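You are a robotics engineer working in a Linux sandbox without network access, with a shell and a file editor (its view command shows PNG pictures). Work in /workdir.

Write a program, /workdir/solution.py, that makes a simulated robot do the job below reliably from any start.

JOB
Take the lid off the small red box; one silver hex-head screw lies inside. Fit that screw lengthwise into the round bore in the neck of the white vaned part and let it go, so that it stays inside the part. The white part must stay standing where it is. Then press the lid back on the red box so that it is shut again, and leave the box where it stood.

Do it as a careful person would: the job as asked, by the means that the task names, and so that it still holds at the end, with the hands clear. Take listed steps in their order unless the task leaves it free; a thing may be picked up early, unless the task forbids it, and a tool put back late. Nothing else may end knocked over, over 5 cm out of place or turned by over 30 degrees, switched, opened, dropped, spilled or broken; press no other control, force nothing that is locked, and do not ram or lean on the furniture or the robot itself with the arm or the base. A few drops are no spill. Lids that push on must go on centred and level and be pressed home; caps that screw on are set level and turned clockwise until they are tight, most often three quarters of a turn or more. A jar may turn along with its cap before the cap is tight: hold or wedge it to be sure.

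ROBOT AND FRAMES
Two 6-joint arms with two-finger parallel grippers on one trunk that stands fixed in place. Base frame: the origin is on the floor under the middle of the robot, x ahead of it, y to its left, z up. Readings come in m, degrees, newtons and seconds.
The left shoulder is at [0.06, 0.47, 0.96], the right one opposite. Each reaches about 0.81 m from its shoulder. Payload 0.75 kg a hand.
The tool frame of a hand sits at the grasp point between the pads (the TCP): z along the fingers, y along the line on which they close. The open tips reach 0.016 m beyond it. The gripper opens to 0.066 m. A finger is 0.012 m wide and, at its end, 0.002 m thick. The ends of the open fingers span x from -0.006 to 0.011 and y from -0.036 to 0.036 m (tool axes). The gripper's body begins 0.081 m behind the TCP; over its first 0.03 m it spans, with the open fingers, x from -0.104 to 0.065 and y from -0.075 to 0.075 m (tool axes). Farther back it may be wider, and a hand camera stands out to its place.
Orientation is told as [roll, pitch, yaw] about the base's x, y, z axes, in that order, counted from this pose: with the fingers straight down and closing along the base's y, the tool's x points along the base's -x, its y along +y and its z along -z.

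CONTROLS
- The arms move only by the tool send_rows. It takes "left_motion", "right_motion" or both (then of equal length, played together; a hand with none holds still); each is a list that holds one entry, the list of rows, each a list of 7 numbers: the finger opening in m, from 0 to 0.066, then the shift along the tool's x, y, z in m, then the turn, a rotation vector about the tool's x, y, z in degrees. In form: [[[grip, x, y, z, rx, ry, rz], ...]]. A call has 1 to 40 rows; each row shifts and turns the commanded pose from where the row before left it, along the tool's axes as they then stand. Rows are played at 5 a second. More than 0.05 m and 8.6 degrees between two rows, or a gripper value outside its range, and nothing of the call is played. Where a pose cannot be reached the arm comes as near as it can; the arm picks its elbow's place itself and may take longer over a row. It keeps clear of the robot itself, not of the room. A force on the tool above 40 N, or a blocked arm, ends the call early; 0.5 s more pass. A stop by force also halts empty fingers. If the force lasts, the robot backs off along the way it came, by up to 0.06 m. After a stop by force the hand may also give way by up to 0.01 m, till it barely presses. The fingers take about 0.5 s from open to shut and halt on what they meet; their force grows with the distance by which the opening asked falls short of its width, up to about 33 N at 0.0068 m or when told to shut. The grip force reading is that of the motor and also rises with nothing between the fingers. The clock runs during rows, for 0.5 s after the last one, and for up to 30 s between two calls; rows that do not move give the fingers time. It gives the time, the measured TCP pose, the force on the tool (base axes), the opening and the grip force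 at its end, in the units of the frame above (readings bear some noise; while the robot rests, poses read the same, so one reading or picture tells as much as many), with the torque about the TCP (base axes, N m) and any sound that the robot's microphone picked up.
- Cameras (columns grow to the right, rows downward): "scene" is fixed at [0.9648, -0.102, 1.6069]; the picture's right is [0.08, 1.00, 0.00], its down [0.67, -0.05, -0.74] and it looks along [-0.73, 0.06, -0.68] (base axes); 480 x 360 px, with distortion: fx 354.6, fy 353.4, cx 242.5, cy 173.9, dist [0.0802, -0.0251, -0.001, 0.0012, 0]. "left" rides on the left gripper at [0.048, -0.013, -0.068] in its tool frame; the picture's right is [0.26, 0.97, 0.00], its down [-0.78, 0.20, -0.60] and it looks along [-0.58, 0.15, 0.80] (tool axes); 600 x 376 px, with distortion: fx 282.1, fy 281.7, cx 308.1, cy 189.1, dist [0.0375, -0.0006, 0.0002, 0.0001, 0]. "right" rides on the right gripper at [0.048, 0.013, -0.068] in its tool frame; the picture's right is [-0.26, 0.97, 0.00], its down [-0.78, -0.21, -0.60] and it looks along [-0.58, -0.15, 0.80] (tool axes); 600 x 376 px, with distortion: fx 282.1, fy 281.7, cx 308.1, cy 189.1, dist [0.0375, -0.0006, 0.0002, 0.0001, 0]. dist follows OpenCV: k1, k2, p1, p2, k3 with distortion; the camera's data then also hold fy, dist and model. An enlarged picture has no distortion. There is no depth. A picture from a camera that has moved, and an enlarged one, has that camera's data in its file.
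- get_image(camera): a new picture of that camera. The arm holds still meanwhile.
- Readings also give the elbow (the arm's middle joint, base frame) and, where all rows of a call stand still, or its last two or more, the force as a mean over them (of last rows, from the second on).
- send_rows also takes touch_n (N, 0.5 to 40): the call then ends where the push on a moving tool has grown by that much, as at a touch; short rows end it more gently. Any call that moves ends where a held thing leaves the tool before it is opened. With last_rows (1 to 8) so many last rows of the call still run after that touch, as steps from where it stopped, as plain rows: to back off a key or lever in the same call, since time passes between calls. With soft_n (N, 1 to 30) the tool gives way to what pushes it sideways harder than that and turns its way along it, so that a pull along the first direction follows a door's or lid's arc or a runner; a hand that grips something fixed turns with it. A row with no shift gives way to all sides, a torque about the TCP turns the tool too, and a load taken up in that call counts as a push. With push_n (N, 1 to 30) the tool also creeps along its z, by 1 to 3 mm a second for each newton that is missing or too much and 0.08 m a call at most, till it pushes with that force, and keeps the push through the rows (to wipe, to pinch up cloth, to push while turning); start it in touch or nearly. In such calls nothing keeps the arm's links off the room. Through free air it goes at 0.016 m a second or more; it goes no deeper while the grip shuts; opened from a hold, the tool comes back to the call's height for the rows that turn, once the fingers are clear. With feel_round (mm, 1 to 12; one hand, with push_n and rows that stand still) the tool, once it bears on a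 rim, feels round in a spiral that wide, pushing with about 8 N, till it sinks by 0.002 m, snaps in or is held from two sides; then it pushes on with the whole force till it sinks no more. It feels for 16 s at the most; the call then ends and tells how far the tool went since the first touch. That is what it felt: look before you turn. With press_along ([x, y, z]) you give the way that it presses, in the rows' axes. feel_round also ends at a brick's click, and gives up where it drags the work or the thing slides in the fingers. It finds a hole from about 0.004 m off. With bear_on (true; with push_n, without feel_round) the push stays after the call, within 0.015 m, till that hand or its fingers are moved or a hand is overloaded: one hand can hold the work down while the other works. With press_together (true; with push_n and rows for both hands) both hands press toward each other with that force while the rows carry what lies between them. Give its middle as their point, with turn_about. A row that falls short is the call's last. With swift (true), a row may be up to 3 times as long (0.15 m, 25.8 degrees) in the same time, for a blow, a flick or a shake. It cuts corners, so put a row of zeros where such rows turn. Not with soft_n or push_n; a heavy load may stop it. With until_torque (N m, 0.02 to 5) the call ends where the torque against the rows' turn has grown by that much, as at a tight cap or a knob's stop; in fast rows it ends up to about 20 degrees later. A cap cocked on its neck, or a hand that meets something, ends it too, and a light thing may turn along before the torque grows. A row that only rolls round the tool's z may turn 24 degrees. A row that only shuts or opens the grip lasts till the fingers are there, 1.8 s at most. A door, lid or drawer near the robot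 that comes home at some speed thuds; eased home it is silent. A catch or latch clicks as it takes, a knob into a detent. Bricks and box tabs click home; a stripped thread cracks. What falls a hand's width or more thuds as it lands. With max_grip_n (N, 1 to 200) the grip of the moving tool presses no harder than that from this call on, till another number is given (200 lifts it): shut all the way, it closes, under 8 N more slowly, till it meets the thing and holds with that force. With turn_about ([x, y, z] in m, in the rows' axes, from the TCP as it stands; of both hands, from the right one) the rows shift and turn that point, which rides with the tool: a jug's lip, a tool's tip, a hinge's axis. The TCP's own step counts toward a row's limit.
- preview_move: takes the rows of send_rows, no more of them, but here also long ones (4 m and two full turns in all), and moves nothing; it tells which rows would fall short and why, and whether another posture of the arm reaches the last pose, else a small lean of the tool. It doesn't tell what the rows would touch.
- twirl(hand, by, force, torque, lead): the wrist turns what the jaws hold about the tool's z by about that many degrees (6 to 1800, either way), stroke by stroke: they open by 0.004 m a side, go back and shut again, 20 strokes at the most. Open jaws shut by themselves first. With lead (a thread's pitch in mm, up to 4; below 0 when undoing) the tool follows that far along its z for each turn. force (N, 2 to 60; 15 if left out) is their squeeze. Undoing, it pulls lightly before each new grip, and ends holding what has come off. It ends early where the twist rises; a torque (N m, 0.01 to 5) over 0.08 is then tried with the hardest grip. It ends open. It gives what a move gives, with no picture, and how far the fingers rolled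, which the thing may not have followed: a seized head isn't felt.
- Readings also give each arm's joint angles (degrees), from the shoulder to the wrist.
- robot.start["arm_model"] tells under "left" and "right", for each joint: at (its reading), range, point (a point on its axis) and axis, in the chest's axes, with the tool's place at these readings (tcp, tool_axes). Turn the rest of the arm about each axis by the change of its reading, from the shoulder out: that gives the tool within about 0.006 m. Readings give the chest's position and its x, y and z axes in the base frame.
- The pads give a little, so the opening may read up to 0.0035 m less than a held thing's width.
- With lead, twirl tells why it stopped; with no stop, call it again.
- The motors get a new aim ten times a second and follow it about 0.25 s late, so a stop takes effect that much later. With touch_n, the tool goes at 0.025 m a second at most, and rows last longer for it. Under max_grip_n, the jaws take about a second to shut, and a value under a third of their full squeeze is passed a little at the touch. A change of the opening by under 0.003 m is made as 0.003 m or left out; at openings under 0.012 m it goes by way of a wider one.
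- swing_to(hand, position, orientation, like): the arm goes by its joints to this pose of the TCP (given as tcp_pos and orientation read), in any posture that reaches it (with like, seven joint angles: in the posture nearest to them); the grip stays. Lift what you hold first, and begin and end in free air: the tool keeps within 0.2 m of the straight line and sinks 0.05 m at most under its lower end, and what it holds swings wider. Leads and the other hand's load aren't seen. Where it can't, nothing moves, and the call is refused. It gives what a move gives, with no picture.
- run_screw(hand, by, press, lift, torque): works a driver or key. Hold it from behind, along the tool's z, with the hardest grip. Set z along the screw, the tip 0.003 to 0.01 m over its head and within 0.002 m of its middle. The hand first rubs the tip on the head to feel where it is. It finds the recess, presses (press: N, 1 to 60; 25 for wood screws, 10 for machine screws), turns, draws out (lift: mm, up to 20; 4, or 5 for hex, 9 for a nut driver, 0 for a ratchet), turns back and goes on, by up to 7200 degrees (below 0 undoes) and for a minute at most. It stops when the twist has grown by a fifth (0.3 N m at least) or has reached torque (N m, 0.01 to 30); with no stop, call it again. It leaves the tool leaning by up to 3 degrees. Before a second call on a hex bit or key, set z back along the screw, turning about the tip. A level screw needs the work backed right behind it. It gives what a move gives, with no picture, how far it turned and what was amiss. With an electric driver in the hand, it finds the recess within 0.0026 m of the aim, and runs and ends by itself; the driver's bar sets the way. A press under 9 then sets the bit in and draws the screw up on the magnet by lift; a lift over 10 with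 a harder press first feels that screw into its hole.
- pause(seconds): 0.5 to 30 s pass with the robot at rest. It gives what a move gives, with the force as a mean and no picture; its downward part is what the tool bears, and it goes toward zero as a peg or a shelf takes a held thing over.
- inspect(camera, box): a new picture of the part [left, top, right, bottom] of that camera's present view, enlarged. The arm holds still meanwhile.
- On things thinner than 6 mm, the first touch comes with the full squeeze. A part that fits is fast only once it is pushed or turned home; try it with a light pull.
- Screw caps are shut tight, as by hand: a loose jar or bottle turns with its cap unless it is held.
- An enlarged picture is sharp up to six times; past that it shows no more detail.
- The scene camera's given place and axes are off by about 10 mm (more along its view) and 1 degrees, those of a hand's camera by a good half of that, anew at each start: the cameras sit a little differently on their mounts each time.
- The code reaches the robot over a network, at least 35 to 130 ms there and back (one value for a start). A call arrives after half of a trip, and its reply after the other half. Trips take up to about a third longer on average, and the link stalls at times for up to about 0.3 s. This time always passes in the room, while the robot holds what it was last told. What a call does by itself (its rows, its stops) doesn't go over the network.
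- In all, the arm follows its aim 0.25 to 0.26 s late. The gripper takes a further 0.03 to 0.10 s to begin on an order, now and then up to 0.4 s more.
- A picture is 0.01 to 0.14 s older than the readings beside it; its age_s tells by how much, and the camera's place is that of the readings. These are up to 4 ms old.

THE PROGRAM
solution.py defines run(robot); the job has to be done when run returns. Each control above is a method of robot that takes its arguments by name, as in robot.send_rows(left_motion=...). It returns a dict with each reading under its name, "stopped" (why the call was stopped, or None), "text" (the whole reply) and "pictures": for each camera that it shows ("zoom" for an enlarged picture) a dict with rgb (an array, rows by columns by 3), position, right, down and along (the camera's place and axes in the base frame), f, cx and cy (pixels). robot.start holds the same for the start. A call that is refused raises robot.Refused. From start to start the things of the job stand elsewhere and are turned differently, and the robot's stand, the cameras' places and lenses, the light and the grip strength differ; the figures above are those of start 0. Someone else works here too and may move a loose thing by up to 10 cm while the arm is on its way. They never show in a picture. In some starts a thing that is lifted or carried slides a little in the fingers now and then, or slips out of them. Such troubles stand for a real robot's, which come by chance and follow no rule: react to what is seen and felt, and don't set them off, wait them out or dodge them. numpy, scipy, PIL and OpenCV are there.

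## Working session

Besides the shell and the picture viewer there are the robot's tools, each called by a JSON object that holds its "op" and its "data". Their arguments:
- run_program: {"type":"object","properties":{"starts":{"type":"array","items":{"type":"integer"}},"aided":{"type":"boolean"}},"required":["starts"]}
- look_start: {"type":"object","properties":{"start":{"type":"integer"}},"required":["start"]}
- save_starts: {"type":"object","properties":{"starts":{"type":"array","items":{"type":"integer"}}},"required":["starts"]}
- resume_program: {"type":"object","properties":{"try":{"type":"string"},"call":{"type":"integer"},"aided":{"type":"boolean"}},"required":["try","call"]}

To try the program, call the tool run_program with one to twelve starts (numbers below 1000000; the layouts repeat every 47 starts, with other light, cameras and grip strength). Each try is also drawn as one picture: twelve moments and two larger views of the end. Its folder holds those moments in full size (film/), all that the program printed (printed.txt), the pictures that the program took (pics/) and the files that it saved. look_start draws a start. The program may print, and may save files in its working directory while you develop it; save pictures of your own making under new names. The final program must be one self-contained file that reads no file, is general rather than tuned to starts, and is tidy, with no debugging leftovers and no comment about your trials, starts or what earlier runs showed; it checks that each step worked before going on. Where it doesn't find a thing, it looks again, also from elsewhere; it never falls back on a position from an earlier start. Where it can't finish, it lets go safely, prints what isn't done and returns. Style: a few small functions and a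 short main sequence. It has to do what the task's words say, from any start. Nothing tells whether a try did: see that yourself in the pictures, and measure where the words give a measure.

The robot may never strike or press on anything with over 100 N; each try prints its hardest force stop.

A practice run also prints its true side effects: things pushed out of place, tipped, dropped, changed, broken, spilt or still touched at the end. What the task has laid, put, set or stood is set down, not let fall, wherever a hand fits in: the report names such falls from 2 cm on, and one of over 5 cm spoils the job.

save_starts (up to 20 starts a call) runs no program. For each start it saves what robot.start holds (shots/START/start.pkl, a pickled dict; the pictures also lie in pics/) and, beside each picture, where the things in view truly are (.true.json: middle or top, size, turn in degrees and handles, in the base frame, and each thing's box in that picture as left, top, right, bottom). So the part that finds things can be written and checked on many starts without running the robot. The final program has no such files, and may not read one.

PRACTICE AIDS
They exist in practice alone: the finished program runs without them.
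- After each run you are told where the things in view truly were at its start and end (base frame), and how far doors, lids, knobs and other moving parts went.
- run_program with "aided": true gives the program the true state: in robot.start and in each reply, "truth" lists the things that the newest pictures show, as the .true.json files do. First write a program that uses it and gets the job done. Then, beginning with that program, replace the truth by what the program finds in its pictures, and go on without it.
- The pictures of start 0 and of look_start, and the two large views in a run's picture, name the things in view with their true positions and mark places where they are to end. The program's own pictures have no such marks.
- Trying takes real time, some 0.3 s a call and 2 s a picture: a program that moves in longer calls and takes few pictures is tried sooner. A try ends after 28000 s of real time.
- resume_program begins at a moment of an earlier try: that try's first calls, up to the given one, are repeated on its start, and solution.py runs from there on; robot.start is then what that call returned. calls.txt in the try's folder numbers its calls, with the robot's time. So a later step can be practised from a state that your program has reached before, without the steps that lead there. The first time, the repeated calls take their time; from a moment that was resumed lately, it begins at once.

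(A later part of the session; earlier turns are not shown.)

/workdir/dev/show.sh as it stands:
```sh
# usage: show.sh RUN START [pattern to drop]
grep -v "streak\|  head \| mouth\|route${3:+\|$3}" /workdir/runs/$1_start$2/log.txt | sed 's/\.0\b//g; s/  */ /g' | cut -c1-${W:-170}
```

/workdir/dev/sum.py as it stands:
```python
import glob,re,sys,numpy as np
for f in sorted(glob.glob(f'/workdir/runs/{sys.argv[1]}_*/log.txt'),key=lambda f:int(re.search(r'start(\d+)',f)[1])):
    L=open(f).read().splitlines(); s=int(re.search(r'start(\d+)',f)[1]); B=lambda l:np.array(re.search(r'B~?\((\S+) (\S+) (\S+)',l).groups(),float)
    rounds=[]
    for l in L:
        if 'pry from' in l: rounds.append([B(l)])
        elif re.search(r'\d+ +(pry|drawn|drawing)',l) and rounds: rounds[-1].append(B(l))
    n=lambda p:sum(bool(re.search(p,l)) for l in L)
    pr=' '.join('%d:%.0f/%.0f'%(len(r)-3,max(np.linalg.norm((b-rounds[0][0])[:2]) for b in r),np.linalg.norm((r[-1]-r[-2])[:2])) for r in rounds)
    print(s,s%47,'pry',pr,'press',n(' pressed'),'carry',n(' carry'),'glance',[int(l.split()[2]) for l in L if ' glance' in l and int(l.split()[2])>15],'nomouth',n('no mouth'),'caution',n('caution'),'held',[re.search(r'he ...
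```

{"op": "run_program", "data": {"starts": [116,119,120,121,122,123,124,125], "aided": true}}

```text
start 116: the program ran to its end; ended at 408 s after 185 calls; force stops 0; side effects: none; picture: runs/123_start116/film.png
truly, at the start (base frame, m): parts box middle [0.43, -0.214, 0.802], turned -90.0 degrees; calibration master middle [0.481, 0.093, 0.86], turned 15.0 degrees; black link cable middle [0.657, 0.439, 1.161]; green data cable middle [0.604, 0.341, 1.241]; grey trigger cable middle [0.604, 0.332, 1.27]; data plug middle [0.6, 0.276, 1.226], turned -120.0 degrees; trigger plug middle [0.609, 0.281, 1.268], turned -120.0 degrees; camera box data socket middle [0.629, 0.259, 1.226], slid to -0.0 (shut 0.0, open 0.0); parts box lid middle [0.43, -0.214, 0.835], turned -90.0 degrees; spray can button middle [0.605, 0.665, 0.927], slid to -0.0 (shut 0.0, open 0.004); camera box trigger socket middle [0.637, 0.265, 1.268], slid to 0.0 (shut 0.0, open 0.0); black scanner lead middle [0.712, 0.497, 0.937]; matting spray can middle [0.605, 0.665, 0.848], turned -90.0 degrees; scanner box middle [0.755, 0.292, 1.23], turned -120.0 degrees; swirler casting middle [0.61, -0.135, 0.86], turned 170.0 degrees
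truly, at the end (base frame, m): parts box middle [0.434, -0.221, 0.802], turned -90.0 degrees; calibration master middle [0.481, 0.093, 0.86], turned 15.0 degrees; green data cable middle [0.604, 0.341, 1.241]; data plug middle [0.6, 0.276, 1.226], turned -120.0 degrees; parts box lid middle [0.434, -0.221, 0.835], turned -90.0 degrees; grey trigger cable middle [0.604, 0.332, 1.27]; trigger plug middle [0.609, 0.281, 1.268], turned -120.0 degrees; camera box data socket middle [0.629, 0.259, 1.226], slid to -0.0 (shut 0.0, open 0.0); black link cable middle [0.657, 0.439, 1.161]; camera box trigger socket middle [0.637, 0.265, 1.268], slid to 0.0 (shut 0.0, open 0.0)
truly, parts that move: camera box data socket slides from 0 (shut) to 0 (open) mm: -0 at the start, -0 to -0 on the way, -0 at the end; spray can button slides from 0 (shut) to 4 (open) mm: -0 at the start, -0 to -0 on the way, -0 at the end; camera box trigger socket slides from 0 (shut) to 0 (open) mm: 0 at the start, 0 to 0 on the way, 0 at the end
take_lid_off: something has moved beside the white part
cpu 11 sim 407.5 calls 185 | B(434.0 -221.0 802.0 y-90 t0) L(434.0 -221.0 835.0 y-90 t0) S~(482.0 89.0 834.0 y-88 t94) W(481.0 93.0 860.0 y15 t0)

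start 119: the program ran to its end; ended at 469 s after 268 calls; force stops 0; side effects: none; picture: runs/123_start119/film.png
truly, at the start (base frame, m): parts box middle [0.38, -0.237, 0.802], turned -90.0 degrees; calibration master middle [0.409, -0.034, 0.86], turned -88.0 degrees; green data cable middle [0.554, 0.341, 1.241]; grey trigger cable middle [0.554, 0.332, 1.27]; data plug middle [0.55, 0.276, 1.226], turned -120.0 degrees; trigger plug middle [0.559, 0.281, 1.268], turned -120.0 degrees; black scanner lead middle [0.662, 0.497, 0.937]; parts box lid middle [0.38, -0.237, 0.835], turned -90.0 degrees; scanner box middle [0.705, 0.291, 1.23], turned -120.0 degrees; swirler casting middle [0.56, -0.135, 0.86], turned 170.0 degrees
truly, at the end (base frame, m): parts box middle [0.381, -0.236, 0.802], turned -90.0 degrees; calibration master middle [0.409, -0.034, 0.86], turned -88.0 degrees; green data cable middle [0.554, 0.341, 1.241]; data plug middle [0.55, 0.276, 1.226], turned -120.0 degrees; grey trigger cable middle [0.554, 0.332, 1.27]; parts box lid middle [0.381, -0.236, 0.835], turned -90.0 degrees; trigger plug middle [0.559, 0.281, 1.268], turned -120.0 degrees; wing nut middle [0.32, 0.113, 0.79], turned -90.0 degrees
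truly, parts that move: camera box data socket slides from 0 (shut) to 0 (open) mm: -0 at the start, -0 to -0 on the way, -0 at the end
take_lid_off: it found no way there; nothing moved
clear_hands: it found no way there; nothing moved
clear_hands: it found no way there; nothing moved
clear_hands: it found no way there; nothing moved
Not done: clear_hands
take_lid_off: the left arm fell short of its way
cpu 16 sim 469.2 calls 264 | B(381.0 -236.0 802.0 y-90 t0) L(381.0 -236.0 835.0 y-90 t0) S~(410.0 -37.0 834.0 y-114 t94) W(409.0 -34.0 860.0 y-88 t0)

start 120: the program ran to its end; ended at 463 s after 280 calls; force stops 0; side effects: none; picture: runs/123_start120/film.png
truly, at the start (base frame, m): parts box middle [0.43, -0.123, 0.802], turned -90.0 degrees; calibration master middle [0.461, 0.049, 0.86], turned 45.0 degrees; parts box lid middle [0.43, -0.123, 0.835], turned -90.0 degrees; wing nut middle [0.37, 0.227, 0.79], turned -90.0 degrees; swirler casting middle [0.61, -0.085, 0.86], turned 170.0 degrees; data plug middle [0.6, 0.326, 1.226], turned -120.0 degrees; swirler casting middle [0.62, 0.055, 0.86], turned -170.0 degrees; camera box data socket middle [0.629, 0.309, 1.226], slid to -0.0 (shut 0.0, open 0.0); trigger plug middle [0.609, 0.331, 1.268], turned -120.0 degrees
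truly, at the end (base frame, m): parts box middle [0.428, -0.12, 0.802], turned -90.0 degrees; calibration master middle [0.461, 0.049, 0.86], turned 45.0 degrees; data plug middle [0.6, 0.326, 1.226], turned -120.0 degrees; green data cable middle [0.604, 0.391, 1.241]; grey trigger cable middle [0.604, 0.382, 1.27]; wing nut middle [0.37, 0.227, 0.79], turned -90.0 degrees; trigger plug middle [0.609, 0.331, 1.268], turned -120.0 degrees; camera box data socket middle [0.629, 0.309, 1.226], slid to -0.0 (shut 0.0, open 0.0); parts box lid middle [0.428, -0.12, 0.835], turned -90.0 degrees; camera box trigger socket middle [0.637, 0.315, 1.268], slid to 0.0 (shut 0.0, open 0.0); black link cable middle [0.657, 0.489, 1.161]
truly, parts that move: camera box data socket slides from 0 (shut) to 0 (open) mm: -0 at the start, -0 to -0 on the way, -0 at the end; camera box trigger socket slides from 0 (shut) to 0 (open) mm: 0 at the start, 0 to 0 on the way, 0 at the end
cpu 14 sim 462.5 calls 280 | B(428.0 -120.0 802.0 y-90 t0) L(428.0 -120.0 835.0 y-90 t0) S~(461.0 46.0 834.0 y-51 t94) W(461.0 49.0 860.0 y45 t0)

start 121: the program ran to its end; ended at 653 s after 322 calls; force stops 0; side effects: none; picture: runs/123_start121/film.png
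truly, at the start (base frame, m): parts box middle [0.545, -0.05, 0.802], turned -90.0 degrees; calibration master middle [0.43, 0.162, 0.86], turned 73.0 degrees; parts box lid middle [0.545, -0.05, 0.835], turned -90.0 degrees; data plug middle [0.65, 0.276, 1.226], turned -120.0 degrees; trigger plug middle [0.659, 0.281, 1.268], turned -120.0 degrees
truly, at the end (base frame, m): parts box middle [0.546, -0.059, 0.802], turned -89.0 degrees; calibration master middle [0.472, 0.076, 0.86], turned 73.0 degrees; green data cable middle [0.654, 0.341, 1.241]; data plug middle [0.65, 0.276, 1.226], turned -120.0 degrees; grey trigger cable middle [0.654, 0.332, 1.27]; trigger plug middle [0.659, 0.281, 1.268], turned -120.0 degrees; black link cable middle [0.707, 0.439, 1.161]
truly, parts that move: camera box data socket slides from 0 (shut) to 0 (open) mm: -0 at the start, -0 to -0 on the way, -0 at the end
take_lid_off: the white part has been moved
cpu 70 sim 652.6 calls 322 | B(546.0 -59.0 802.0 y-89 t0) L~(546.0 -59.0 835.0 y-89 t0) S~(471.0 75.0 834.0 y-100 t94) W(472.0 76.0 860.0 y73 t0)

start 122: the program ran to its end; ended at 419 s after 195 calls; force stops 0; side effects: none; picture: runs/123_start122/film.png
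truly, at the start (base frame, m): parts box middle [0.43, 0.035, 0.802], turned -90.0 degrees; calibration master middle [0.49, 0.269, 0.86], turned -17.0 degrees; data plug middle [0.6, 0.276, 1.226], turned -120.0 degrees; parts box lid middle [0.43, 0.035, 0.835], turned -90.0 degrees; camera box data socket middle [0.629, 0.259, 1.226], slid to -0.0 (shut 0.0, open 0.0); trigger plug middle [0.609, 0.281, 1.268], turned -120.0 degrees; green data cable middle [0.604, 0.341, 1.241]; grey trigger cable middle [0.604, 0.332, 1.27]; wing nut middle [0.37, 0.385, 0.79], turned -90.0 degrees; swirler casting middle [0.61, -0.135, 0.86], turned 170.0 degrees; swirler casting middle [0.62, 0.005, 0.86], turned -170.0 degrees
truly, at the end (base frame, m): parts box middle [0.435, 0.042, 0.802], turned -91.0 degrees; calibration master middle [0.49, 0.269, 0.86], turned -17.0 degrees; wing nut middle [0.37, 0.385, 0.79], turned -90.0 degrees; green data cable middle [0.604, 0.341, 1.241]; data plug middle [0.6, 0.276, 1.226], turned -120.0 degrees; grey trigger cable middle [0.604, 0.332, 1.27]; trigger plug middle [0.609, 0.281, 1.268], turned -120.0 degrees; camera box data socket middle [0.629, 0.259, 1.226], slid to -0.0 (shut 0.0, open 0.0)
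truly, parts that move: camera box data socket slides from 0 (shut) to 0 (open) mm: -0 at the start, -0 to -0 on the way, -0 at the end
cpu 13 sim 418.6 calls 195 | B(435.0 42.0 802.0 y-91 t0) L~(435.0 42.0 835.0 y-91 t0) S~(490.0 270.0 834.0 y100 t94) W(490.0 269.0 860.0 y-17 t0)

start 123: the program ran to its end; ended at 448 s after 248 calls; force stops 0; side effects: none; picture: runs/123_start123/film.png
truly, at the start (base frame, m): parts box middle [0.431, -0.05, 0.802], turned -90.0 degrees; calibration master middle [0.519, 0.121, 0.86], turned 119.0 degrees; parts box lid middle [0.431, -0.05, 0.835], turned -90.0 degrees; wing nut middle [0.371, 0.3, 0.79], turned -90.0 degrees
truly, at the end (base frame, m): parts box middle [0.43, -0.048, 0.802], turned -90.0 degrees; calibration master middle [0.519, 0.121, 0.86], turned 119.0 degrees; wing nut middle [0.371, 0.3, 0.79], turned -90.0 degrees
cpu 13 sim 448.2 calls 248 | B(430.0 -48.0 802.0 y-90 t0) L~(430.0 -48.0 835.0 y-90 t0) S~(518.0 122.0 834.0 y-119 t94) W(519.0 121.0 860.0 y119 t0)

start 124: the program ran to its end; ended at 472 s after 255 calls; force stops 0; side effects: none; picture: runs/123_start124/film.png
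truly, at the start (base frame, m): parts box middle [0.43, -0.097, 0.802], turned -90.0 degrees; calibration master middle [0.475, 0.125, 0.86], turned 24.0 degrees; parts box lid middle [0.43, -0.097, 0.835], turned -90.0 degrees; data plug middle [0.6, 0.176, 1.226], turned -120.0 degrees; camera box data socket middle [0.629, 0.159, 1.226], slid to -0.0 (shut 0.0, open 0.0); trigger plug middle [0.609, 0.181, 1.268], turned -120.0 degrees; green data cable middle [0.604, 0.241, 1.241]; grey trigger cable middle [0.604, 0.232, 1.27]; wing nut middle [0.37, 0.253, 0.79], turned -90.0 degrees; camera box trigger socket middle [0.637, 0.165, 1.268], slid to 0.0 (shut 0.0, open 0.0)
truly, at the end (base frame, m): parts box middle [0.43, -0.104, 0.802], turned -90.0 degrees; calibration master middle [0.475, 0.125, 0.86], turned 24.0 degrees; wing nut middle [0.37, 0.253, 0.79], turned -90.0 degrees; green data cable middle [0.604, 0.241, 1.241]; black link cable middle [0.657, 0.339, 1.161]; grey trigger cable middle [0.604, 0.232, 1.27]; data plug middle [0.6, 0.176, 1.226], turned -120.0 degrees; parts box lid middle [0.43, -0.104, 0.835], turned -90.0 degrees; trigger plug middle [0.609, 0.181, 1.268], turned -120.0 degrees; camera box data socket middle [0.629, 0.159, 1.226], slid to -0.0 (shut 0.0, open 0.0); swirler casting middle [0.61, -0.235, 0.86], turned 170.0 degrees; camera box trigger socket middle [0.637, 0.165, 1.268], slid to 0.0 (shut 0.0, open 0.0)
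truly, parts that move: camera box data socket slides from 0 (shut) to 0 (open) mm: -0 at the start, -0 to -0 on the way, -0 at the end; camera box trigger socket slides from 0 (shut) to 0 (open) mm: 0 at the start, 0 to 0 on the way, 0 at the end; spray can button slides from 0 (shut) to 4 (open) mm: -0 at the start, -0 to -0 on the way, -0 at the end
fit_screw: stopped in row 7 (right hand): the held thing left the tool; the commanded pose is now the measured
cpu 13 sim 472.3 calls 255 | B(430.0 -104.0 802.0 y-90 t0) L(430.0 -104.0 835.0 y-90 t0) S~(478.0 124.0 835.0 y-72 t93) W(475.0 125.0 860.0 y24 t0)

start 125: the program ran to its end; ended at 484 s after 267 calls; force stops 0; side effects: none; picture: runs/123_start125/film.png
truly, at the start (base frame, m): parts box middle [0.48, 0.027, 0.802], turned -90.0 degrees; calibration master middle [0.46, 0.187, 0.86], turned 7.0 degrees; parts box lid middle [0.48, 0.027, 0.835], turned -90.0 degrees; data plug middle [0.65, 0.276, 1.226], turned -120.0 degrees; wing nut middle [0.42, 0.377, 0.79], turned -90.0 degrees; green data cable middle [0.654, 0.341, 1.241]; trigger plug middle [0.659, 0.281, 1.268], turned -120.0 degrees; camera box data socket middle [0.679, 0.259, 1.226], slid to -0.0 (shut 0.0, open 0.0); grey trigger cable middle [0.654, 0.332, 1.27]; camera box trigger socket middle [0.687, 0.265, 1.268], slid to 0.0 (shut 0.0, open 0.0)
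truly, at the end (base frame, m): parts box middle [0.481, 0.029, 0.802], turned -89.0 degrees; calibration master middle [0.46, 0.187, 0.86], turned 7.0 degrees; green data cable middle [0.654, 0.341, 1.241]; data plug middle [0.65, 0.276, 1.226], turned -120.0 degrees; grey trigger cable middle [0.654, 0.332, 1.27]; trigger plug middle [0.659, 0.281, 1.268], turned -120.0 degrees; camera box data socket middle [0.679, 0.259, 1.226], slid to -0.0 (shut 0.0, open 0.0)
truly, parts that move: camera box data socket slides from 0 (shut) to 0 (open) mm: -0 at the start, -0 to -0 on the way, -0 at the end; camera box trigger socket slides from 0 (shut) to 0 (open) mm: 0 at the start, 0 to 0 on the way, 0 at the end
cpu 22 sim 483.7 calls 267 | B(481.0 29.0 802.0 y-89 t0) L~(481.0 29.0 835.0 y-89 t0) S~(460.0 190.0 834.0 y63 t94) W(460.0 187.0 860.0 y7 t0)
```

```bash
cd /workdir && python3 dev/sum.py 123; W=150 bash dev/show.sh 123 119 | sed -n 3,42p; grep glance runs/123_start116/log.txt | cut -c1-40; W=130 bash dev/show.sh 122 104 | grep "pry\|plan\|located box" | head -36
```

```text
116 22 pry 3:10/0 press 1 carry 0 glance [104] nomouth 0 caution 0 held ['[,1.3,-0.1,-0.,]'] trouble 1
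119 25 pry 3:10/0 press 1 carry 2 glance [] nomouth 0 caution 0 held ['[0.1,0.,0.1]'] trouble 5
120 26 pry 5:14/0 press 1 carry 2 glance [] nomouth 0 caution 0 held ['[-0.9,0.,,0.1]'] trouble 0
121 27 pry 5:11/0 press 1 carry 7 glance [271] nomouth 0 caution 5 held ['[-2.2,0.,-2.1]'] trouble 1
122 28 pry 2:12/0 press 1 carry 0 glance [] nomouth 0 caution 0 held ['[,0.6,0.1,-0.1]'] trouble 0
123 29 pry 4:16/0 press 1 carry 2 glance [24] nomouth 0 caution 0 held ['[,2.5,0.,-0.1]'] trouble 0
124 30 pry 4:12/0 press 1 carry 2 glance [] nomouth 0 caution 0 held ['[,3.2,0.1,-2.9]'] trouble 1
125 31 pry 3:11/0 press 1 carry 2 glance [] nomouth 0 caution 0 held ['[-2.9,-0.1,-0.9]'] trouble 0
 48 carry right [0. 0.] 40
 60 located box right [-1.2 -2.7] -0 [ 0. 0.2 0.1 -0.2 -0.1 0. ] ('off', array([ 1.4, -3.3]))
 65 gripped lid 0.0488 B(380 -236 803 y-90 t0) L(380 -236 835 y-90 t0) W(409 -34 860 y-88 t0)
 73 plan right [ 73.1 57.5 65.7 62.8 -24.4 -142.4] 70 0
 83 located box right [-3. 4.4] 0.1 [-0.1 0.2 0.1 -0.1 -0.2 0. ] ('off', array([ 1.5, -4.3]))
 89 gripped lid 0.0488 B(378 -229 803 y-50 t0) L(378 -229 836 y-50 t0) W(409 -34 860 y-88 t0)
106 located box left [-2.3 -0.1] 0.1 [-0. -0.6 0.1 0.1 1.4 -0.1] ('off', array([-2.7, -4.4]))
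112 pry from B(381 -227 806 y-50 t0) L(381 -228 839 y-50 t0) W(409 -34 860 y-88 t0)
113 pry 5 0 4 [4.1 0.2 3.6] B(382 -228 806 y-50 t0) L(381 -228 839 y-50 t0) W(40
114 pry 8 0 4 [ 8. -2.3 4.8] B(384 -231 806 y-50 t1) L(384 -231 839 y-50 t1) W(40
 TEXT 115 heard: pop
115 pry 9 0 4 [13. 0.6 10. ] B(387 -235 802 y-49 t0) L(382 -228 840 y-50 t0) W(40
115 drawing back B(387 -235 802 y-49 t0) L(382 -228 840 y-50 t0) W(40
117 drawn back B(387 -235 802 y-49 t0) L(380 -225 840 y-50 t0) W(40
take_lid_off: it found no way there; nothing moved
117 B(387 -235 802 y-49 t0) L(380 -225 840 y-50 t0) W(409 -34 860 y-88 t0)
clear_hands: it found no way there; nothing moved
117 B(387 -235 802 y-49 t0) L(380 -225 840 y-50 t0) W(409 -34 860 y-88 t0)
clear_hands: it found no way there; nothing moved
117 B(387 -235 802 y-49 t0) L(380 -225 840 y-50 t0) W(409 -34 860 y-88 t0)
clear_hands: it found no way there; nothing moved
117 B(387 -235 802 y-49 t0) L(380 -225 840 y-50 t0) W(409 -34 860 y-88 t0)
Not done: clear_hands
 TEXT 118 left hand out of reach, approached as far as the arm can: row 14 (row 14: the arm can't take that pose from this posture; short by 0.006 m a
take_lid_off: the left arm fell short of its way
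119 B(387 -235 802 y-49 t0) L(381 -225 841 y-50 t1) W(409 -34 860 y-88 t0)
130 laid lid [140. -60.] B(387 -235 802 y-49 t0) L(518 -291 790 y-110 t0) W(409 -34 860 y-88 t0)
134 done clear_hands B(387 -235 802 y-49 t0) L(519 -286 790 y-110 t0) W(409 -34 860 y-88 t0)
134 done take_lid_off B(387 -235 802 y-49 t0) L(519 -286 790 y-110 t0) W(409 -34 860 y-88 t0)
136 screw True [0.1 4.8] 0.7 B(387 -235 802 y-49 t0) L(519 -286 790 y-110 t0) S(383 -231 793 y-49 t0) W(409 -34 860 y-88 t0)
147 located box right [4.5 2.3] -0.2 [ 0. 0.4 0.1 -0.1 -0.8 -0.1] ('off', array([ 2.9, -3.1]))
154 at screw right -0.013212167151935844 0.14 [-0.3 -0.9 -0.2] B(387 -235 802 y-49 t0) L(519 -286 790 y-110 t0) S(383 -231 793 y-49 t0) W(409 -34 860 
156 gripped screw 0.0084 B(386 -235 802 y-49 t0) L(519 -286 790 y-110 t0) S(382 -231 793 y-49 t1) W(409 -34 860 y-88 t0)
179 glance 4 75) W(409 -34 860 y-88 t0)
185 over bore B(386 -235 802 y-49 t0) L(519 -286 790 y-110 t0) S(409 -34 975 y64 t82) W(409 -34 860 y-88 t0)
187 in bore 0.0084 [-0.9 -0.3 -4.1] B(386 -235 802 y-49 t0) L(519 -286 790 y-110 t0) S(407 -34 933 y60 t82) W(409 -34 860 y-88 t0)
189 released 0.0264 B(386 -235 802 y-49 t0) L(519 -286 790 y-110 t0) S(410 -37 834 y-114 t94) W(409 -34 860 y-88 t0)
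190 released 0 B(386 -235 802 y-49 t0) L(519 -286 790 y-110 t0) S(410 -37 834 y-114 t94) W(409 -34 860 y-88 t0)
198 clutter [16, 1, 0, 0]
198 done fit_screw B(386 -235 802 y-49 t0) L(519 -286 790 y-110 t0) S~(410 -37 834 y-114 t94) W(409 -34 860 y-88 t0)
 57     glance 104 0 t0) W(481.0 93.0 86
 47 plan left [ 33.8 38.1 109.4 -73. -56. 123. ] 70 12
 59 located box left [ 3.7 -1.6] -0.4 [ 0. 0.1 -0.2 -0.5 -0.6 0. ] ('off', array([9.2, 3.1]))
 69 located box right [-5.6 4.6] -0.9 [-0.1 0.4 0.1 0.3 -0.6 0.2] ('off', array([4.6, 6.7]))
 75 pry from B(373 1 810 y-90 t0) L(373 1 843 y-90 t0) W(457 150 860 y33 t0)
 76 pry 5 0 4 [ 1.5 -1. 1.3] B(375 2 810 y-90 t0) L(375 2 843 y-90 t0) W(457 15
 77 pry 8 0 4 [ 4.9 -3.9 2.7] B(379 6 811 y-90 t0) L(378 6 844 y-90 t0) W(457 15
 78 pry 9 0 4 [ 7.8 -5.5 4.4] B(381 9 811 y-90 t1) L(381 9 844 y-90 t1) W(457 15
 79 pry 9 0 3 [ 9.7 -6.9 6. ] B(383 11 811 y-90 t1) L(383 10 844 y-90 t1) W(457 
 80 pry 9 14 0 [11.4 -3.3 8.8] B(385 13 811 y-90 t1) L(384 12 844 y-90 t1) W(457 
 81 pry 9 -28 0 [ 19.5 -16.2 13.6] B(396 20 816 y-89 t2) L(396 20 849 y-89 t2) W(457 
 82 pry 9 14 0 [ 15.7 -13.6 9.1] B(391 17 816 y-89 t2) L(391 16 849 y-89 t2) W(457 
 83 pry 9 0 -12 [ 17. -16.8 10.5] B(391 19 816 y-89 t2) L(391 18 849 y-89 t2) W(457 
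 84 pry 9 0 12 [ 16.4 -13.8 8.3] B(390 18 816 y-89 t2) L(390 17 848 y-89 t2) W(457 
 92 pry from B(375 0 817 y-90 t1) L(374 0 850 y-90 t1) W(457 150 860 y33 t0)
 93 pry 5 0 4 [ 0.5 -0.9 -2.8] B(376 1 817 y-90 t1) L(376 1 850 y-90 t1) W(457 15
 94 pry 8 0 4 [ 3.7 -0.7 -2.6] B(379 4 817 y-90 t1) L(379 4 850 y-90 t1) W(457 15
 95 pry 9 0 4 [ 6.7 -2.9 -1.4] B(382 7 817 y-90 t1) L(381 7 850 y-90 t1) W(457 15
 96 pry 9 0 3 [ 8.2 -4.3 0.2] B(383 8 817 y-90 t1) L(383 8 850 y-90 t1) W(457 15
 97 pry 9 14 0 [ 9.6 -0.9 3.2] B(384 10 817 y-91 t1) L(383 10 850 y-90 t1) W(457 
 98 pry 9 -28 0 [ 17.8 -12.8 6. ] B(395 17 820 y-89 t2) L(394 17 853 y-89 t2) W(457 
 99 pry 9 14 0 [ 15.8 -11.1 5. ] B(393 17 820 y-89 t2) L(393 16 853 y-89 t2) W(457 
100 pry 9 0 -12 [ 17.4 -10.9 4.5] B(393 18 819 y-89 t2) L(393 18 852 y-89 t2) W(457 
101 pry 9 0 12 [17. -9.3 4. ] B(392 18 819 y-90 t2) L(391 17 852 y-90 t2) W(457 
109 pry from B(375 0 820 y-90 t1) L(374 0 853 y-90 t1) W(457 150 860 y33 t0)
110 pry 5 0 4 [ 0.3 1.4 -3.8] B(376 1 820 y-90 t1) L(376 1 853 y-90 t1) W(457 15
111 pry 8 0 4 [ 3.1 0.8 -3.6] B(379 3 820 y-90 t1) L(378 3 853 y-90 t1) W(457 15
112 pry 9 0 4 [ 6.4 -1.6 -2.1] B(382 6 820 y-90 t1) L(381 6 853 y-90 t1) W(457 15
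113 pry 9 0 3 [ 8.6 -2.8 0.2] B(384 8 820 y-90 t1) L(383 8 853 y-90 t1) W(457 15
114 pry 9 14 0 [11.6 4.7 2.6] B(387 12 820 y-90 t1) L(386 11 853 y-90 t1) W(457 
115 pry 9 -28 0 [ 19.4 -11.8 10.3] B(396 19 821 y-89 t2) L(395 19 853 y-89 t2) W(457 
116 pry 9 14 0 [17. -8.8 9.2] B(394 18 820 y-89 t2) L(393 17 853 y-89 t2) W(457 
117 pry 9 0 -12 [18.6 -8.9 7.4] B(394 20 820 y-90 t3) L(393 19 852 y-89 t3) W(457 
118 pry 9 0 12 [18.6 -7.4 6.8] B(393 20 819 y-90 t3) L(392 18 852 y-90 t3) W(457 
171 located box right [ 2.4 -0.7] 0.7 [ 0. 0. -0.1 -0.7 -0.3 -0.1] ('off', array([8.1, 4.6]))
226 located box left [4.7 0.4] -0.9 [ 0.1 0.2 -0.1 -1.2 -1. 0. ] ('off', array([12.8, 4. ]))
278 located box left [-7.9 0.2] 0.6 [-0.1 -0.2 0.1 0. 0.6 -0. ] ('off', array([4.3, 7.2]))
```

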